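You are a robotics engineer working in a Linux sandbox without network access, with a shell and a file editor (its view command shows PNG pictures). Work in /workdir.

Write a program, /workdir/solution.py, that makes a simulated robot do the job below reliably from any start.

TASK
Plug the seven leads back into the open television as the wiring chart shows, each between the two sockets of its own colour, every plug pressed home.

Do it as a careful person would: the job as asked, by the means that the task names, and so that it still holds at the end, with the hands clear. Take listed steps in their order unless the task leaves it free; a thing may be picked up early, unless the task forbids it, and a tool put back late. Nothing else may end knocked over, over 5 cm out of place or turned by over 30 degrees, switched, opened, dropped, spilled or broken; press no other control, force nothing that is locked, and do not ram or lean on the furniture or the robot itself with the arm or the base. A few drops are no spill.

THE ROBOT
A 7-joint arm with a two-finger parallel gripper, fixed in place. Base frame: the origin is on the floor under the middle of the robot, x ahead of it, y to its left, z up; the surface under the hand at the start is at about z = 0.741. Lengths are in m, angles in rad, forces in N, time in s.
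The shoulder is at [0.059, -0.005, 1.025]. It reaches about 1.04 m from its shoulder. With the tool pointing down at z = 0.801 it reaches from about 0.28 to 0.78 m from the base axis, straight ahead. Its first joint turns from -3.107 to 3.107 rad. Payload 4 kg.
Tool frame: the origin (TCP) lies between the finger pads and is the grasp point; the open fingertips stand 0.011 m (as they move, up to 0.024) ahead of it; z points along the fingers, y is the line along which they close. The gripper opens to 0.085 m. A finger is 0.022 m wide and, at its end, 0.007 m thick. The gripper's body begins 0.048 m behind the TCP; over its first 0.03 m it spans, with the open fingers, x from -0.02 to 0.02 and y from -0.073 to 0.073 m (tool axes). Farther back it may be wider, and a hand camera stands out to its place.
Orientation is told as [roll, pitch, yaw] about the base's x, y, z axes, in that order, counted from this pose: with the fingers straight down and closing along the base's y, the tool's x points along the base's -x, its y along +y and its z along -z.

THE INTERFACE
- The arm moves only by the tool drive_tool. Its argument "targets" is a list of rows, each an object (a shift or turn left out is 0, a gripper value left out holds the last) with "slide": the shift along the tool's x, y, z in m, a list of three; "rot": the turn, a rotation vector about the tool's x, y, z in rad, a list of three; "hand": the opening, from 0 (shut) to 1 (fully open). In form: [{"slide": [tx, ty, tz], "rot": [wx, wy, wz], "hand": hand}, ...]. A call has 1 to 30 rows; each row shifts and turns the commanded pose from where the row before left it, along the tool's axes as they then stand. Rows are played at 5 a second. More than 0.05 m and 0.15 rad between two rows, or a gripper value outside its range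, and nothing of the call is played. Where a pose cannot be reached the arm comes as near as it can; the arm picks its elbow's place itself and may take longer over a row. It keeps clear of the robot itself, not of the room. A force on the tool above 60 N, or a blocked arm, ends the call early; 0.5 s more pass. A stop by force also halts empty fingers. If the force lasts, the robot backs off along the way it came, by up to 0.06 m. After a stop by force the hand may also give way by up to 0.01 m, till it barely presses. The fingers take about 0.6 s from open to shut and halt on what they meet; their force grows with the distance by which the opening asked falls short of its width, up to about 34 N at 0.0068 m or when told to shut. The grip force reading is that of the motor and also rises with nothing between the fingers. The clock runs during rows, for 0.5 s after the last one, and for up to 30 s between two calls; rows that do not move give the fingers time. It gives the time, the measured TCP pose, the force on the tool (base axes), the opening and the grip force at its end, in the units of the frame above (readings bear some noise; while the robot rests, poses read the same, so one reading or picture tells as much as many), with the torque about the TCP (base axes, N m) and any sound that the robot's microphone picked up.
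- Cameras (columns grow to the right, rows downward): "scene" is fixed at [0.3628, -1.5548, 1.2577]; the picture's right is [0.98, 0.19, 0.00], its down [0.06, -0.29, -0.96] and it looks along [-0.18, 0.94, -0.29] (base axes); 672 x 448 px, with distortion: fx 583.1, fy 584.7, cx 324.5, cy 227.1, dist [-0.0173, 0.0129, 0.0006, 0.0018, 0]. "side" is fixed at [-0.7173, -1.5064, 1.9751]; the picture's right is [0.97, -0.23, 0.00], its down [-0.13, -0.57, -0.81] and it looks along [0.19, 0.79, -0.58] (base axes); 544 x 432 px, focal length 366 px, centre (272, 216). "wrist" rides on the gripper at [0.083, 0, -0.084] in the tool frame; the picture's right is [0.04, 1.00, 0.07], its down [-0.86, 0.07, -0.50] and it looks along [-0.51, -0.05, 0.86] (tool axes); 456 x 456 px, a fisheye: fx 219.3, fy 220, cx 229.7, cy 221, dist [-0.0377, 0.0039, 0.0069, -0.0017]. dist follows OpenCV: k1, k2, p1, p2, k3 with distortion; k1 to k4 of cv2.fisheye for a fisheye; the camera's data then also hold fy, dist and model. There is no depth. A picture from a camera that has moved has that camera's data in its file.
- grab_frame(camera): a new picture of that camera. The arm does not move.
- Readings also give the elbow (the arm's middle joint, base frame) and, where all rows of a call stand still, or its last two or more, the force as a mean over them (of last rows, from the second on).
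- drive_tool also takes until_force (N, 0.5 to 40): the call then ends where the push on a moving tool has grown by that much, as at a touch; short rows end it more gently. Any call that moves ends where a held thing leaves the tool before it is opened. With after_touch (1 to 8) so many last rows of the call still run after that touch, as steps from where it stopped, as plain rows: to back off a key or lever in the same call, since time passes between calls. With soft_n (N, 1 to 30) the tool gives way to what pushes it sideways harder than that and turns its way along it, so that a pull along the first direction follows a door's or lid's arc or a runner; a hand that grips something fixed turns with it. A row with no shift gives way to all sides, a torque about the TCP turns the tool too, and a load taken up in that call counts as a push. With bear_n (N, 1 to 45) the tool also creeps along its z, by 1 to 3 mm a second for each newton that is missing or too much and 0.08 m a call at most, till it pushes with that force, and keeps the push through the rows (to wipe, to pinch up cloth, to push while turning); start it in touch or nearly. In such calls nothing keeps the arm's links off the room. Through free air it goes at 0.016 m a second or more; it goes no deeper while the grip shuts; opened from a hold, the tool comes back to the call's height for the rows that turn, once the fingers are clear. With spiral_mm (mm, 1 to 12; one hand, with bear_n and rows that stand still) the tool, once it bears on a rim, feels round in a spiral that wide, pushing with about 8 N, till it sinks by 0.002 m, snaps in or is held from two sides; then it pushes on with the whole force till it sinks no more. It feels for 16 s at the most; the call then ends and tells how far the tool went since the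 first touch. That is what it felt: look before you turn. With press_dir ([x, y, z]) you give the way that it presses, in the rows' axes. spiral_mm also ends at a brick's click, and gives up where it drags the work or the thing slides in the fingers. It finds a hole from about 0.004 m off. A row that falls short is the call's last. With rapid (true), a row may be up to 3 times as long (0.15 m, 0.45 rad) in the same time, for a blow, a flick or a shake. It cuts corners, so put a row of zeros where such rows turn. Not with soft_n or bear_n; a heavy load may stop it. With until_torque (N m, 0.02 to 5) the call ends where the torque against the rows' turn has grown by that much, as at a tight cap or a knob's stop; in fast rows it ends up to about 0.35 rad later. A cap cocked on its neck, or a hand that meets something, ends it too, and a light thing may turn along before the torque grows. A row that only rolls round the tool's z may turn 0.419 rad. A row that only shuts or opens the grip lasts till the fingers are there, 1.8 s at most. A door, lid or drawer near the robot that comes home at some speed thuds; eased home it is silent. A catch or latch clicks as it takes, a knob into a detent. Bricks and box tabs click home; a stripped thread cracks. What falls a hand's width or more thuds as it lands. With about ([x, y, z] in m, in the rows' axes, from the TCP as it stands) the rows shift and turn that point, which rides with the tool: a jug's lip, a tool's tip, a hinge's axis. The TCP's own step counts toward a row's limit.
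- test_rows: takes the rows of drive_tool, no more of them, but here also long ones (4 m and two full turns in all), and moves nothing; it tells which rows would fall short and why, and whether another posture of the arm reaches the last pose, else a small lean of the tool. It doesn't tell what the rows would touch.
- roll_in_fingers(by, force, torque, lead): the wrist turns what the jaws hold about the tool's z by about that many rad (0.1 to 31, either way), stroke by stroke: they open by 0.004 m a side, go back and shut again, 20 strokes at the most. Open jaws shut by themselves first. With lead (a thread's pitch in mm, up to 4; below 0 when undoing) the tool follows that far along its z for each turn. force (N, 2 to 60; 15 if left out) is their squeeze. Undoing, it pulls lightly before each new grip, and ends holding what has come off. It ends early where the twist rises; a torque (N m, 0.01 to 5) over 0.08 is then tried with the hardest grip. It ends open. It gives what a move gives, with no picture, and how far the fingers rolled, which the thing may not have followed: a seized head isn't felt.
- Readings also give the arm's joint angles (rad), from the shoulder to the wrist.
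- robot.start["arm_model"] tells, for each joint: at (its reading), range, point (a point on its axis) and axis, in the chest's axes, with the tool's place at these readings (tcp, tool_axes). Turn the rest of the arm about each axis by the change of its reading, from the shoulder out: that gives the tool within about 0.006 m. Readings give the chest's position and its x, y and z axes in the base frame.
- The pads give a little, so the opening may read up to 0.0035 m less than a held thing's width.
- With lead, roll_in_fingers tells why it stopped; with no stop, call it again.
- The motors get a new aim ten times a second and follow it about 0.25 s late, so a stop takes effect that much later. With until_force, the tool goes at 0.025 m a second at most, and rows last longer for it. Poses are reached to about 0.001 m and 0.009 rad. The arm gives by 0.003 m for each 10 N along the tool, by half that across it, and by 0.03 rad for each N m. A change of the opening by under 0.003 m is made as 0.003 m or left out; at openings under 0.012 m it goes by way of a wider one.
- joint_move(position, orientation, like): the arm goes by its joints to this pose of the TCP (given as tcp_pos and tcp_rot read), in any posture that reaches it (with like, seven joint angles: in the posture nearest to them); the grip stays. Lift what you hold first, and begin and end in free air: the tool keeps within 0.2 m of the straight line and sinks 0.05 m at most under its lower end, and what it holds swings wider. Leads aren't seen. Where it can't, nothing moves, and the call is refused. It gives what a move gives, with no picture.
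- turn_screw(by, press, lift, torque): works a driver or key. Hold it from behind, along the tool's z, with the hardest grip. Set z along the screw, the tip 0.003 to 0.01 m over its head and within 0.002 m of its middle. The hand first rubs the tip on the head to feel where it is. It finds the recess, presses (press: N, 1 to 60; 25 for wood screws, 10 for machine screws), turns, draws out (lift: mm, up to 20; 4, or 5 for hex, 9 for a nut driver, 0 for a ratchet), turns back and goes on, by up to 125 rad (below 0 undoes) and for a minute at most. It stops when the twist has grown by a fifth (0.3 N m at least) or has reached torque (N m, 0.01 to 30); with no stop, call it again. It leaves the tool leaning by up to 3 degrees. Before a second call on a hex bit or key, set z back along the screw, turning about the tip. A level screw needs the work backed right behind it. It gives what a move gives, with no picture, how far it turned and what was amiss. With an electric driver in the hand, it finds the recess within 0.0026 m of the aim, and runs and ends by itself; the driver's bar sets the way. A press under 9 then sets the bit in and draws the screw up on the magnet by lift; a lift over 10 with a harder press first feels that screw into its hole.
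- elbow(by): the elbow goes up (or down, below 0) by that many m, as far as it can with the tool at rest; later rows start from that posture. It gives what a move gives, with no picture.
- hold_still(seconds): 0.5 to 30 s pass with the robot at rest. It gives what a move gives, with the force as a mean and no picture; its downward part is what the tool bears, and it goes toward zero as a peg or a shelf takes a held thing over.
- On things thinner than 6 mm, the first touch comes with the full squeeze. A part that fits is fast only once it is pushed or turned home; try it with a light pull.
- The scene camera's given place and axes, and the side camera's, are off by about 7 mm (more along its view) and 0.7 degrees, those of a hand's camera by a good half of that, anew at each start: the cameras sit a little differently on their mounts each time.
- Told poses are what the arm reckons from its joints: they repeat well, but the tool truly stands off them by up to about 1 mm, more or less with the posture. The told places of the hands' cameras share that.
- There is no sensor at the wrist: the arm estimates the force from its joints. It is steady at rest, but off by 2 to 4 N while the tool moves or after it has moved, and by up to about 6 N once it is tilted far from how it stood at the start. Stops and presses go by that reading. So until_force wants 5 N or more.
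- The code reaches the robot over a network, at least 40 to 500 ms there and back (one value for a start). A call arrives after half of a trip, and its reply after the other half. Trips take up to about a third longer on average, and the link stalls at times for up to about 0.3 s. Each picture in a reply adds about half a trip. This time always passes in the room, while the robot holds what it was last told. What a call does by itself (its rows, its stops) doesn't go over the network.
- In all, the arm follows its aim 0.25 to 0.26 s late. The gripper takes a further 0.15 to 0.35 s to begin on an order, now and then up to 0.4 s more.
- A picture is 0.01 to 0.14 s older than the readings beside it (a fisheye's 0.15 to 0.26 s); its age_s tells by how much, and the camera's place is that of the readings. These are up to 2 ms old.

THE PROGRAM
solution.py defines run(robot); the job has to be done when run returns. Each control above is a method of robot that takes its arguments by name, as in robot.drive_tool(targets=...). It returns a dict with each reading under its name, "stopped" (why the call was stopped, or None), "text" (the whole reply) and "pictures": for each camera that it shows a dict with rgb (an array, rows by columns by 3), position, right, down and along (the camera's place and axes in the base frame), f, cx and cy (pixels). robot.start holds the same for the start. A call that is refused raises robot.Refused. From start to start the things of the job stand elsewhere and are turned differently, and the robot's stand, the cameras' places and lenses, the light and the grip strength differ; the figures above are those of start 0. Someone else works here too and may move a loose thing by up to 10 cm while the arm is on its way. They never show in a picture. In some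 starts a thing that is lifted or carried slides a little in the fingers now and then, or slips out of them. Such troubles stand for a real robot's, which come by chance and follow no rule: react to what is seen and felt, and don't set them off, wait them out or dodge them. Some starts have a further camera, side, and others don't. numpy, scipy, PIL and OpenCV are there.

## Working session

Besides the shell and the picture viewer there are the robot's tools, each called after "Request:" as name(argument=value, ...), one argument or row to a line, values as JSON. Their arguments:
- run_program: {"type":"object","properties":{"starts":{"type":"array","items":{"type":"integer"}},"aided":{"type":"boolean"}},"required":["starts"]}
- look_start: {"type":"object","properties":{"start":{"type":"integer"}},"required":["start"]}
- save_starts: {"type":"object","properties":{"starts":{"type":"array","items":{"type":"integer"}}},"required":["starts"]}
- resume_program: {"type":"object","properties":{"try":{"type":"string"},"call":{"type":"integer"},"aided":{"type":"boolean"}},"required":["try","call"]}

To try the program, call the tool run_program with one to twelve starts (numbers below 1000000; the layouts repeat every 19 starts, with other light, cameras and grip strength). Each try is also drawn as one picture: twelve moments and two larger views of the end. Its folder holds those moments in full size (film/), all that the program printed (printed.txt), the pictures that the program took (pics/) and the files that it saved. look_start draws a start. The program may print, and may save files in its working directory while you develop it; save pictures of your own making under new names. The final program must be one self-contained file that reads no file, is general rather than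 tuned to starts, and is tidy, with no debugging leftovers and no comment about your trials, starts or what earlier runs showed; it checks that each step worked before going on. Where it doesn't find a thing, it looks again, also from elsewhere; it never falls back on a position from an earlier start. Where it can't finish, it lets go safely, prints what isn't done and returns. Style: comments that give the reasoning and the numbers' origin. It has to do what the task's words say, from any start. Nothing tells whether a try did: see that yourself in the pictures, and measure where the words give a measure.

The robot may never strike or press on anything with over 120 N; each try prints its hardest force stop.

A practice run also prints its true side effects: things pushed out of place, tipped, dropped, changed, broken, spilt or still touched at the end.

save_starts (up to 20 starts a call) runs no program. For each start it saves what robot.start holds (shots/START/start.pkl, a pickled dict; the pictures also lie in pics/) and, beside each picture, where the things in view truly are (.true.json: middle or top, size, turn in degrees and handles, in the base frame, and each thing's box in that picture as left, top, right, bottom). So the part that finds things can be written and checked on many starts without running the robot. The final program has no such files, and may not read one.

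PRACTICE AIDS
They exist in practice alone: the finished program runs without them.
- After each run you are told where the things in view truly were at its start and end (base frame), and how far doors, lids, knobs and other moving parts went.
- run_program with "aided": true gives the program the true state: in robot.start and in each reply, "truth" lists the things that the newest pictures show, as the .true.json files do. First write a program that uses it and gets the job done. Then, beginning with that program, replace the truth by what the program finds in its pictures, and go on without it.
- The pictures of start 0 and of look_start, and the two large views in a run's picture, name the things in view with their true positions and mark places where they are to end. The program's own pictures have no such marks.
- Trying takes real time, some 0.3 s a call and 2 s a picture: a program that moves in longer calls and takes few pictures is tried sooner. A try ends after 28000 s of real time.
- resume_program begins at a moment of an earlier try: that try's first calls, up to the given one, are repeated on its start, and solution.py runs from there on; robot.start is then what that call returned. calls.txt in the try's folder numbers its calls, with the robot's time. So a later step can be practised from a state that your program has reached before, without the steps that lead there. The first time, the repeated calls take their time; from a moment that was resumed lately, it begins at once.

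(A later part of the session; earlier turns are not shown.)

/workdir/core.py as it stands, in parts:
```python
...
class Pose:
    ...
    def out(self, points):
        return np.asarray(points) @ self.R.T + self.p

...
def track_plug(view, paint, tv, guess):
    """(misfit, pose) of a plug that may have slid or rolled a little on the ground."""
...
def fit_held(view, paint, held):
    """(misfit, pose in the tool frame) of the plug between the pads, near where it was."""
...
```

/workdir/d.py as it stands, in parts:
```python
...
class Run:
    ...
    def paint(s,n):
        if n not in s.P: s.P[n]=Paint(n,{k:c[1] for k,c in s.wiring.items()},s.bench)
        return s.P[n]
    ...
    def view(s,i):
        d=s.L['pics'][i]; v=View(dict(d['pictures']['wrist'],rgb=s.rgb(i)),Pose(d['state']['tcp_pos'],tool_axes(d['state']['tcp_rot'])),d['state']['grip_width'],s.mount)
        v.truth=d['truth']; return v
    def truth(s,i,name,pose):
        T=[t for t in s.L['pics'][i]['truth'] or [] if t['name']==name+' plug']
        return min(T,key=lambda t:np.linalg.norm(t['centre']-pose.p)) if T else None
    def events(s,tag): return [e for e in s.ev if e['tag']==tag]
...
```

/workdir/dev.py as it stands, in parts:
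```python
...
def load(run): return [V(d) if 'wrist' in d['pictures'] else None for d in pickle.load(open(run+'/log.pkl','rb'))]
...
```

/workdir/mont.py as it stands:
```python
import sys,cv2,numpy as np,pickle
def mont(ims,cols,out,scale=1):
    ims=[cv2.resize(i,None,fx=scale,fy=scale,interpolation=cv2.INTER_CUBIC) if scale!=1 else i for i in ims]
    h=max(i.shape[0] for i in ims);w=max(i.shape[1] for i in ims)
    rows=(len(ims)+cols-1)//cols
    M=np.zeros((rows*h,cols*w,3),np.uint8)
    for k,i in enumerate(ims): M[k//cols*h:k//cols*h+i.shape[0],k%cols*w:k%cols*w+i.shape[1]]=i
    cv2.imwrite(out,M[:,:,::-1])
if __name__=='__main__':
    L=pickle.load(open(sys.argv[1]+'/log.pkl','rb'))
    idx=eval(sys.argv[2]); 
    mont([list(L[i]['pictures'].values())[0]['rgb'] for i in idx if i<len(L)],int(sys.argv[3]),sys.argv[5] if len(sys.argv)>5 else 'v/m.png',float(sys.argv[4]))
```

View /workdir/v/m.png

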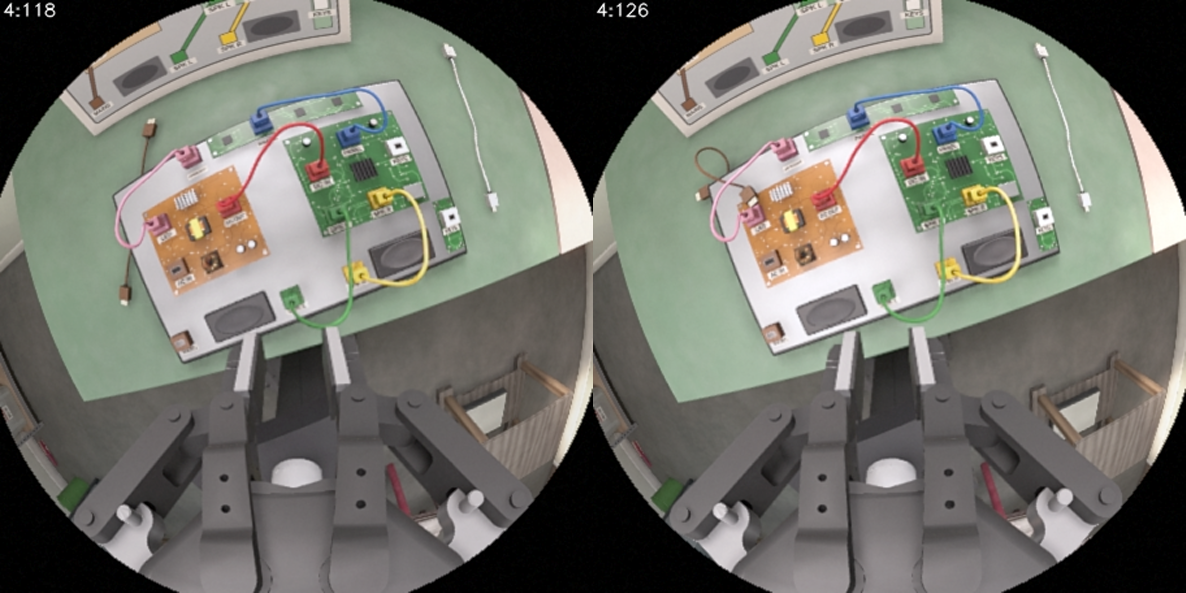

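```bash
cd /workdir && export OMP_NUM_THREADS=1 OPENBLAS_NUM_THREADS=1 && grep "tv score" runs/011_start7/printed.txt | awk 'NR%20==1 || NR%20==2'; for s in 0 1 2 3 4 5 6; do grep "tv score\|^cal\|chart" runs/011_start$s/printed.txt | tail -5 | cut -c1-60 | tr '\n' '|'; echo; done; cat > t25.py <<'E'
from d import *
L=pickle.load(open('runs/011_start7/log.pkl','rb')); files=sorted(glob.glob('runs/011_start7/pics/*_wrist.png'))
mont([cv2.imread(f)[...,::-1] for f in files[:3]],3,'v/m.png',1)
E
python3 t25.py
```

```text
tv score 0.59 4
tv score 0.59 2
tv score 0.68 6
tv score 0.67 8
tv score 0.69 8
tv score 0.69 10
tv score 0.7 10
tv score 0.7 13
tv score 0.72 13
tv score 0.72 11
tv score 0.76 23|cal [11, 12, 9, 8, 11, 13] 0.1 [ 0.68  2.46 -1.8  -1.08  0.9|cal [11, 12, 9, 11, 11, 13] 0.0905 [ 0.52  2.75 -2.02 -0.47 |cal [11, 12, 9, 12, 11, 13] 0.0906 [ 0.57  2.87 -1.99 -0.13 |chart score 0.9 0.22 -0.15 [ 0.21 -0.01 -0.04]|
tv score 0.74 15|cal [13, 12, 9, 12, 12, 11, 12] 0.12 [ 1.68  2.15  2.22 -0.9|cal [13, 12, 9, 12, 12, 11, 13] 0.11 [ 1.42  2.36  2.51 -0.0|cal [13, 12, 9, 13, 13, 11, 13] 0.094 [ 1.45  2.18  2.7  -0.|chart score 0.87 0.25 0.22 [ 0.24  0.   -0.04]|
tv score 0.76 19|cal [10, 9, 4, 12, 11, 6, 9] 0.11 [-0.3   8.19  0.12  3.1  -|cal [12, 12, 10, 12, 13, 9, 13] 0.0672 [ 0.06  7.8  -0.86  0|cal [12, 13, 10, 12, 13, 10, 13] 0.0703 [ 0.08  7.9  -0.76  |chart score 0.88 0.24 0.15 [ 0.24  0.   -0.04]|
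tv score 0.71 21|cal [12, 10, 5, 13, 11, 8, 12] 0.0989 [ 1.96  3.52  0.5  -1.|cal [12, 10, 8, 13, 12, 10, 12] 0.086 [ 2.47  2.31  0.01 -6.|cal [12, 10, 9, 13, 12, 10, 12] 0.0808 [ 2.49  2.26  0.   -6|chart score 0.9 0.17 -0.025 [ 0.17 -0.06 -0.04]|
tv score 0.74 12|cal [10, 8, 6, 13, 8, 9, 11] 0.15 [ 0.7   1.11  2.43 -2.95  |cal [12, 12, 8, 13, 12, 9, 13] 0.12 [ 0.4  -0.12  3.32 -5.87|cal [12, 12, 8, 13, 13, 11, 13] 0.11 [ 0.5  -0.31  3.43 -6.2|chart score 0.88 0.25 -0.05 [ 0.25  0.02 -0.04]|
tv score 0.74 8|cal [8, 7, 5, 7, 8, 6, 8] 0.15 [ -0.3    0.56   0.52   2.95 |cal [12, 11, 9, 13, 13, 8, 12] 0.0709 [ -0.32   1.09  -0.54 |cal [12, 11, 9, 13, 13, 8, 12] 0.068 [ -0.34   1.1   -0.46  |chart score 0.88 0.22 0.17 [ 0.23 -0.05 -0.04]|
tv score 0.67 21|cal [13, 11, 9, 12, 10, 12] 0.0975 [ 3.23 -2.69  4.1   3.15 |cal [13, 11, 9, 13, 12, 12] 0.0966 [ 3.22 -2.73  4.21  3.09 |cal [13, 12, 12, 13, 12, 12] 0.098 [ 3.25 -2.78  4.25  2.95 |chart score 0.86 0.25 0.15 [ 0.25 -0.01 -0.04]|
```

View /workdir/v/m.png

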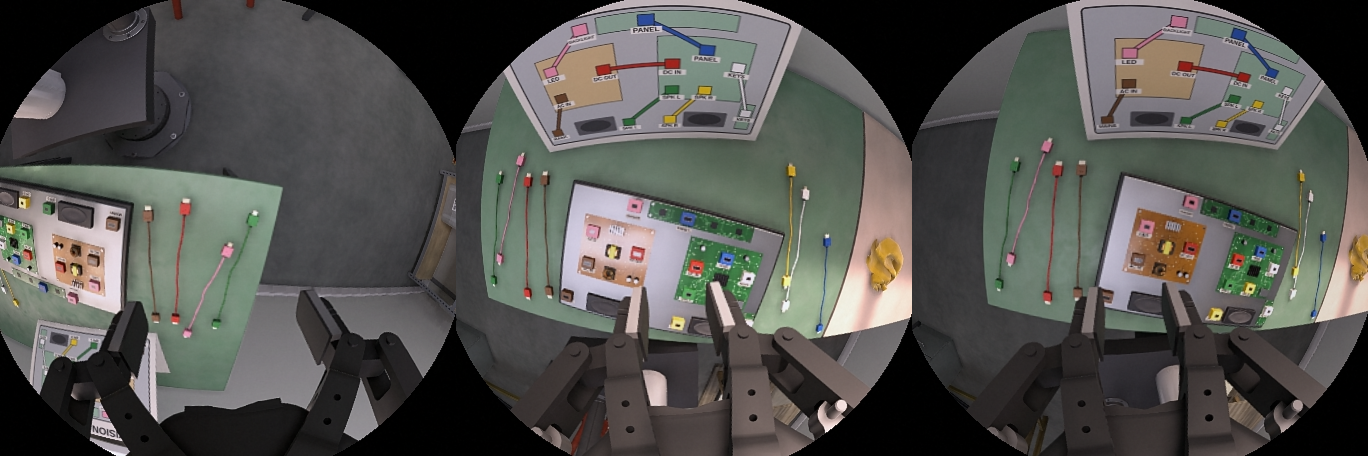

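```bash
cd /workdir && export OMP_NUM_THREADS=1 OPENBLAS_NUM_THREADS=1 && cat t13.py; cat > t26.py <<'E'
# recompute 'near' fits
from d import *
rows=[]
def err(t,q):
    return np.append((t['centre']-q.out((0.004,0,0)))*1e3,t.get('tilt',0)-np.degrees(np.arccos(-q.R[2,0])))
for s in eval(sys.argv[2]):
    r=Run(f'{sys.argv[1]}_start{s}')
    for e in r.events('near'):
        t=r.truth(e['pic'],e['name'],e['plug'])
        if t is None or np.linalg.norm(t['centre']-e['plug'].p)>0.05: continue
        m,q=track_plug(r.view(e['pic']),r.paint(e['name']),r.tv,e['guess'])
        rows.append([err(t,x) for x in (e['guess'],e['plug'],q)])
        if np.linalg.norm(rows[-1][2][:3])>4 or abs(rows[-1][2][3])>7 or m>0.55: print(s,e['pic'],e['name'],e['h'],round(m,2),np.round(rows[-1]).tolist())
A=np.array(rows); print(len(A)); print(np.sqrt((np.clip(A,-6,6)**2).mean(0)))
E
cat > t27.py <<'E'
# recompute 'held' fits
from d import *
rows=[]
def err(t,q):
    return np.append((t['centre']-q.out((0.004,0,0)))@q.R*1e3,t.get('tilt',0)-np.degrees(np.arccos(-q.R[2,0])))
for s in eval(sys.argv[2]):
    r=Run(f'{sys.argv[1]}_start{s}')
    for e in r.events('held'):
        v=r.view(e['pic']); t=r.truth(e['pic'],e['name'],v.tool*e['seen'])
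        if t is None or np.linalg.norm(t['centre']-v.tool.p)>0.05: continue
        m,q=fit_held(v,r.paint(e['name']),e['guess'])
        rows.append([err(t,v.tool*x) for x in (e['guess'],e['seen'],q)])
        if np.linalg.norm(rows[-1][2][:3])>4 or abs(rows[-1][2][3])>7 or m>0.55: print(s,e['pic'],e['name'],round(m,2),np.round(rows[-1]).tolist())
A=np.array(rows); print(len(A)); print(np.sqrt((np.clip(A,-6,6)**2).mean(0)))
E
python3 t26.py 011 "range(7)" > v/a.txt 2>&1 & python3 t27.py 011 "range(7)" > v/b.txt 2>&1; wait; sed 's/\.0//g' v/a.txt v/b.txt
```

```text
from d import *
# for every insertion: truth tilt & offset in the tool frame at near0.02, near0, held after grip, held at hover
for s in eval(sys.argv[2]):
    r=Run(f'{sys.argv[1]}_start{s}'); line=None
    for e in r.ev:
        if e['tag']=='plan': plan=e; line=''; nh=0
        if e['tag']=='near' and plan['socket'] is not None:
            t=r.truth(e['pic'],e['name'],e['plug'])
            if t: line+=' n%s/%d'%(t.get('tilt'),round(np.degrees(np.arccos(-e['plug'].R[2,0]))))
        if e['tag']=='held':
            st=r.L['pics'][e['pic']]['state']; tool=Pose(st['tcp_pos'],tool_axes(st['tcp_rot']))
            g=tool*e['guess']; t=r.truth(e['pic'],e['name'],g); nh+=1
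            if t and np.linalg.norm(t['centre']-g.p)<0.02:
                ph=plan['held']; ax=ph.R[:,0]; B=np.array([ax,(0,1,0),np.cross(ax,(0,1,0))]).T
                f=lambda p:np.round((p-ph.out((0.004,0,0)))@B*1e3,1)
                piv=np.degrees(rotvec(e['seen'].R@ph.R.T)[1])
                tr=f(tool.into(t['centre'])); es=f(e['seen'].out((0.004,0,0)))
                line+=' | t%s/%d true %.1f,%.1f est %.1f,%.1f piv %.0f'%(t.get('tilt'),round(np.degrees(np.arccos(-(tool*ph).R[2,0]))),tr[0],tr[2],es[0],es[2],piv)
                if nh==2 and (t.get('tilt',0)>=3 or abs(tr[2])>1.4 or abs(tr[0]-es[0])>2):
                    print(s,e['name'],e['pic'],'w%d s%d'%(plan['width']*1e3,np.degrees(np.arctan2(ph.R[0,0],ph.R[2,0]))),line)
0 56 red 02 0.76 [[5, 9, -5, -73], [1, 7, -6, -74], [4, 1, -2, -27]]
0 57 red 0 0.73 [[1, 7, -6, -74], [-0, 7, -6, -75], [3, 3, -5, -74]]
0 58 red 0 0.67 [[-0, 7, -6, -75], [-0, 7, -6, -76], [0, 3, -2, -27]]
0 243 brown 0 0.39 [[4, 2, -2, 7], [3, 7, -3, 2], [4, 3, -3, -2]]
0 244 brown 0 0.18 [[4, 7, -3, 3], [1, 8, -3, 2], [3, 7, -3, -1]]
1 88 blue 02 0.68 [[17, 2, -4, 33], [3, -6, -4, 33], [1, -2, -5, 1]]
1 89 blue 0 0.89 [[25, 5, -7, 59], [26, 1, -7, 62], [26, 1, -6, 63]]
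1 94 blue 02 0.38 [[1, 1, -1, -1], [0, -0, -1, -0], [-0, -0, -1, -7]]
1 95 blue 0 0.17 [[0, -0, -1, -0], [2, 2, -1, -2], [-1, 5, -3, -22]]
1 96 blue 0 0.16 [[2, 2, -1, -2], [1, 3, -1, -5], [-1, 5, -3, -17]]
1 97 blue 0 0.13 [[-3, 1, 0, -6], [-4, 2, 0, -7], [-5, 4, -1, -22]]
2 123 yellow 0 0.61 [[-1, 0, -1, -1], [-1, 1, -1, -1], [-1, 1, -1, -1]]
2 184 brown 0 0.26 [[0, 0, -0, -1], [2, 1, -0, -4], [2, 1, -2, -11]]
2 185 brown 0 0.24 [[2, 1, -0, -4], [4, 1, -1, -9], [3, 1, -1, -10]]
3 24 green 02 0.63 [[1, 1, 1, -1], [-1, 1, 1, -1], [-0, 0, 1, -1]]
3 84 blue 0 0.65 [[-2, 1, 0, -0], [-3, 1, 0, 1], [-2, 1, -0, 2]]
3 114 yellow 0 0.55 [[0, -0, 0, 0], [-2, 2, 0, -1], [-1, 1, -0, -1]]
4 16 green 02 0.19 [[-0, 0, -5, 0], [2, 1, -5, 4], [2, 0, -5, 4]]
4 17 green 0 0.21 [[2, 1, -5, 4], [2, 1, -5, 4], [2, 1, -5, 4]]
4 40 red 02 0.14 [[1, 0, -4, 0], [3, 0, -4, 3], [2, -0, -4, 3]]
4 41 red 0 0.16 [[3, 0, -4, 3], [3, -0, -4, 3], [3, -0, -4, 3]]
4 82 blue 02 0.44 [[7, -1, 1, -9], [1, -1, 2, -2], [1, -1, 2, 10]]
4 98 yellow 02 0.53 [[0, -0, -0, 0], [0, -0, -0, 1], [-1, -1, -1, -12]]
4 106 pink 02 0.12 [[0, 1, -5, 0], [3, 1, -4, 2], [3, 2, -5, 2]]
4 107 pink 0 0.13 [[3, 1, -4, 2], [3, 1, -4, 3], [3, 1, -4, 3]]
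6 31 green 02 0.66 [[1, -1, 1, -6], [-2, -2, 1, -9], [-0, -1, 1, -7]]
6 32 green 0 0.87 [[-2, -2, 1, -9], [-4, -0, 1, -10], [-6, -1, 1, -2]]
6 33 green 0 0.73 [[-4, -0, 1, -10], [-5, -1, 1, -12], [-2, 0, 1, -3]]
6 34 green 0 0.68 [[-5, -1, 1, -12], [-6, -1, 1, -13], [-1, -0, 2, -0]]
6 40 green 0 0.17 [[-2, 1, 2, -7], [-1, 8, 2, -5], [-1, 4, 1, -2]]
6 41 green 0 0.19 [[-1, 8, 2, -5], [-1, 6, 2, -7], [-1, 7, 2, -7]]
6 42 green 0 0.11 [[-1, 6, 2, -7], [-1, 7, 2, -6], [-1, 6, 2, -6]]
6 152 brown 0 0.24 [[-1, 0, -1, -6], [-1, 0, -1, -9], [-3, 2, -2, -9]]
6 279 brown 02 0.44 [[-1, 13, -20, -81], [-6, -16, -20, -80], [-8, -9, -17, -72]]
6 280 brown 0 0.66 [[-6, -16, -20, -80], [-11, -26, -20, -82], [-10, -24, -19, -88]]
6 281 brown 0 0.54 [[-11, -26, -20, -82], [-11, -28, -21, -86], [-11, -27, -20, -89]]
6 282 brown 0 0.58 [[-11, -28, -21, -86], [-11, -29, -21, -86], [-12, -28, -21, -89]]
279
[[1.3579 1.4943 1.5345 2.3425]
 [1.3903 1.5424 1.5266 2.2311]
 [1.3732 1.4211 1.5061 2.3112]]
0 18 green 0.58 [[1, 0, 0, 1], [1, 1, 0, 0], [1, 1, 0, 0]]
0 26 green 0.69 [[1, -0, 1, 1], [2, -0, 0, -0], [2, -0, 1, -1]]
0 34 red 0.57 [[1, 0, 0, 1], [1, -0, 0, 0], [1, -0, 0, 0]]
0 42 red 0.73 [[1, -0, -0, 1], [1, -0, -0, 0], [1, -0, -0, 1]]
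0 50 red 0.56 [[1, -0, 2, 0], [2, -1, 1, 1], [2, -1, 0, 2]]
0 86 blue 0.56 [[2, 0, -0, 2], [2, 0, -0, 1], [3, -0, -0, -0]]
0 118 pink 0.75 [[1, -0, -0, 1], [1, -1, -0, 1], [2, -1, 0, -0]]
0 126 pink 0.81 [[1, 0, -0, 1], [1, 0, -0, 0], [1, 0, -0, 1]]
0 245 brown 0.41 [[9, -1, 1, 6], [6, -2, -0, 4], [8, -3, -0, 3]]
0 246 brown 0.31 [[7, -2, 1, 6], [9, -2, 2, 4], [8, -1, 2, 4]]
1 19 green 0.77 [[0, -0, -0, 0], [1, 1, 0, -0], [1, 1, 0, -1]]
1 29 green 0.83 [[2, -0, 1, 5], [-3, -1, 1, 4], [0, -0, 0, 2]]
1 45 red 0.71 [[0, 0, -1, 2], [0, 0, -1, 2], [0, 0, -1, 2]]
1 69 blue 0.71 [[-1, -0, 1, 1], [-1, 0, 1, -0], [-1, 0, 1, 0]]
1 78 blue 0.62 [[-1, 0, -2, 2], [-0, -1, -2, 1], [-0, -0, -2, -1]]
1 79 blue 0.6 [[-1, 0, -1, 1], [-1, -0, -1, 0], [-1, -0, -1, 0]]
1 112 yellow 0.68 [[2, -0, -1, 4], [4, -1, -0, 3], [1, -1, -0, -2]]
1 113 yellow 0.56 [[3, -0, 1, 3], [2, -1, 1, -0], [3, -1, 1, 0]]
1 120 yellow 0.55 [[1, 0, 0, 0], [1, 0, -0, 1], [1, 0, -0, 1]]
1 121 yellow 0.77 [[1, -1, 1, 1], [-3, -1, 0, -1], [1, -0, 0, 1]]
1 137 pink 0.62 [[1, 0, 0, 1], [1, 1, 0, 1], [1, 1, 0, 1]]
1 153 brown 0.57 [[1, -1, 1, 8], [0, 0, 1, 7], [0, 0, 1, 7]]
2 19 green 0.85 [[1, 0, 0, 1], [1, 0, 0, 0], [1, 1, 0, 1]]
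2 35 green 0.62 [[-1, 0, -0, 2], [-2, 0, -0, 1], [-1, 0, -0, 0]]
2 59 red 0.59 [[0, -0, 0, 1], [0, -0, 0, 1], [0, -0, 0, 1]]
2 67 red 0.72 [[1, 1, 0, 1], [1, 1, -1, 1], [1, 1, -1, 0]]
2 92 blue 0.62 [[2, -4, 0, 4], [4, -4, -1, 4], [1, -6, -1, 3]]
2 100 blue 0.81 [[2, -1, -0, 4], [1, -1, -1, 3], [2, -1, -1, 4]]
2 151 pink 0.62 [[-1, -4, 1, -3], [-4, -4, 2, -4], [-1, -4, 2, -4]]
2 169 pink 0.6 [[2, -2, 2, 7], [1, -2, 0, 6], [1, -2, 0, 6]]
2 170 pink 0.71 [[1, -3, 1, 8], [2, -3, 0, 7], [2, -3, 0, 7]]
2 186 brown 0.37 [[-4, 0, -1, -10], [-3, -0, -1, -10], [-4, -0, -1, -10]]
2 187 brown 0.76 [[-3, -0, -1, 9], [-4, -1, -1, 8], [-3, -1, -1, 8]]
3 19 green 0.73 [[-1, 0, 2, 2], [-1, 1, 2, 0], [-1, 1, 2, 1]]
3 27 green 0.7 [[1, 0, 1, 4], [-4, -0, 0, 3], [-0, -0, -0, 3]]
3 70 red 0.78 [[0, 0, 0, 1], [0, 1, -0, 0], [0, 1, -0, -1]]
3 78 red 0.81 [[0, 1, 0, 1], [1, 1, -0, 1], [1, 1, -0, -0]]
3 93 blue 0.67 [[0, -0, -0, 1], [0, -1, -0, 2], [-2, -1, -3, -1]]
3 116 yellow 0.58 [[-3, 0, -0, 0], [-5, -1, 0, 1], [-3, -1, 0, 1]]
3 117 yellow 0.52 [[-5, 0, 0, 1], [-5, 0, 0, 1], [-5, 0, 0, 0]]
3 125 pink 0.6 [[0, 1, 2, 1], [-0, 1, 2, -1], [-0, 1, 2, -0]]
3 133 pink 0.81 [[0, 0, 0, 0], [1, 1, 0, 1], [1, 1, 1, 1]]
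3 141 brown 0.66 [[0, -0, 1, -0], [-0, 0, 2, -0], [-0, 0, 2, -1]]
3 154 brown 0.58 [[-2, 0, 0, -1], [-2, -1, 0, 0], [-3, -0, -1, -3]]
3 194 green 0.58 [[-0, -0, 1, 2], [-0, 1, 1, 0], [-0, 1, 1, 0]]
4 18 green 0.34 [[2, 0, -4, 4], [2, 1, -4, 3], [2, 1, -4, 3]]
4 19 green 0.78 [[3, -0, -4, 4], [3, 1, -3, 3], [3, 1, -3, 3]]
4 34 green 0.96 [[0, 1, 1, -2], [0, 1, 0, -2], [0, 1, 1, -1]]
4 35 green 0.56 [[0, -0, 1, 1], [-3, -0, 1, -1], [-1, -2, -0, 1]]
4 42 red 0.32 [[3, 0, -4, 3], [3, 1, -4, 3], [3, 2, -4, 3]]
4 43 red 0.48 [[3, -1, -3, 2], [3, 0, -3, 2], [2, 0, -3, 2]]
4 51 red 0.65 [[-0, 0, 0, -1], [0, 0, 0, -1], [0, 0, 0, -2]]
4 59 blue 0.62 [[0, 0, 3, 5], [-1, 1, 3, 3], [-1, 1, 3, 3]]
4 77 blue 0.73 [[2, -0, 0, 2], [2, -1, -0, 1], [2, -1, -0, -0]]
4 85 blue 0.67 [[-1, -1, 3, 0], [-1, -0, 3, -0], [-1, -0, 3, 0]]
4 93 yellow 0.45 [[0, -0, 2, 8], [1, 0, 1, 6], [1, 0, 2, 7]]
4 100 yellow 0.59 [[-1, 0, -0, 1], [-4, 0, -0, 1], [-1, 0, -1, 0]]
4 108 pink 0.42 [[3, 1, -4, 3], [3, 1, -4, 4], [3, 1, -4, 3]]
4 109 pink 0.58 [[2, 0, -4, 5], [2, 1, -4, 2], [2, 1, -4, 2]]
4 147 white 0.68 [[-1, -0, 2, 0], [-0, 0, 2, 0], [0, 0, 2, -0]]
4 163 white 0.55 [[1, 0, 2, 0], [0, 0, 2, -0], [0, 0, 2, 0]]
5 19 green 0.69 [[3, 0, -1, 18], [2, -0, -2, 17], [2, -1, -2, 17]]
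5 27 green 0.72 [[0, 0, 1, 1], [0, 0, 1, 1], [0, 0, 1, 0]]
5 35 red 0.61 [[-1, -0, 1, -0], [-1, 0, 1, -2], [-1, 0, 1, -2]]
5 43 red 0.66 [[0, 0, -2, -0], [0, -0, -2, -1], [0, -0, -2, -0]]
5 60 blue 0.77 [[0, 1, -0, 2], [0, 1, -0, 1], [1, 1, 0, 0]]
5 84 pink 0.57 [[0, 1, 2, 7], [1, 1, 2, 6], [1, 1, 2, 6]]
5 92 pink 0.63 [[1, -1, 1, 3], [0, -1, 1, 3], [1, -1, 1, 2]]
5 101 pink 0.78 [[3, -5, 4, 10], [2, -5, 4, 9], [3, -5, 3, 9]]
5 102 pink 0.84 [[3, -5, 3, 8], [3, -4, 3, 2], [4, -4, 3, 0]]
5 110 pink 0.61 [[-0, 0, 0, 2], [0, -0, 0, 1], [0, -0, 0, 2]]
5 162 white 0.59 [[-1, 0, -1, 1], [-1, -0, -1, -1], [-1, -0, -1, -1]]
6 43 green 0.59 [[-8, 1, 0, -2], [-4, 0, -0, -0], [-9, 1, 1, -6]]
6 44 green 0.3 [[-4, -0, 0, -0], [-2, 0, 0, -0], [-4, 0, 0, -0]]
6 52 red 0.71 [[0, -1, -0, -0], [-0, -0, -0, -1], [-0, -0, -0, -1]]
6 66 red 0.57 [[0, 0, -0, -0], [1, -0, -1, -0], [1, -0, -1, -0]]
6 74 red 0.58 [[0, 0, -1, 1], [-0, 1, -1, 1], [0, 1, -1, 1]]
6 82 blue 0.6 [[-1, 0, 1, 1], [-1, 1, 1, 0], [-1, 1, 1, 0]]
6 90 blue 0.75 [[0, -0, 1, 1], [0, -0, 1, 1], [0, -0, 1, 1]]
6 137 pink 0.56 [[0, -0, -1, -3], [-0, -0, 0, -3], [-0, -0, 0, -3]]
6 138 pink 0.71 [[0, 0, -0, 3], [0, 0, 1, 2], [0, 0, 0, 2]]
209
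[[1.4674 0.8107 1.207  2.221 ]
 [1.6162 0.9304 1.198  1.9327]
 [1.4785 1109 1.2236 2318]]
```

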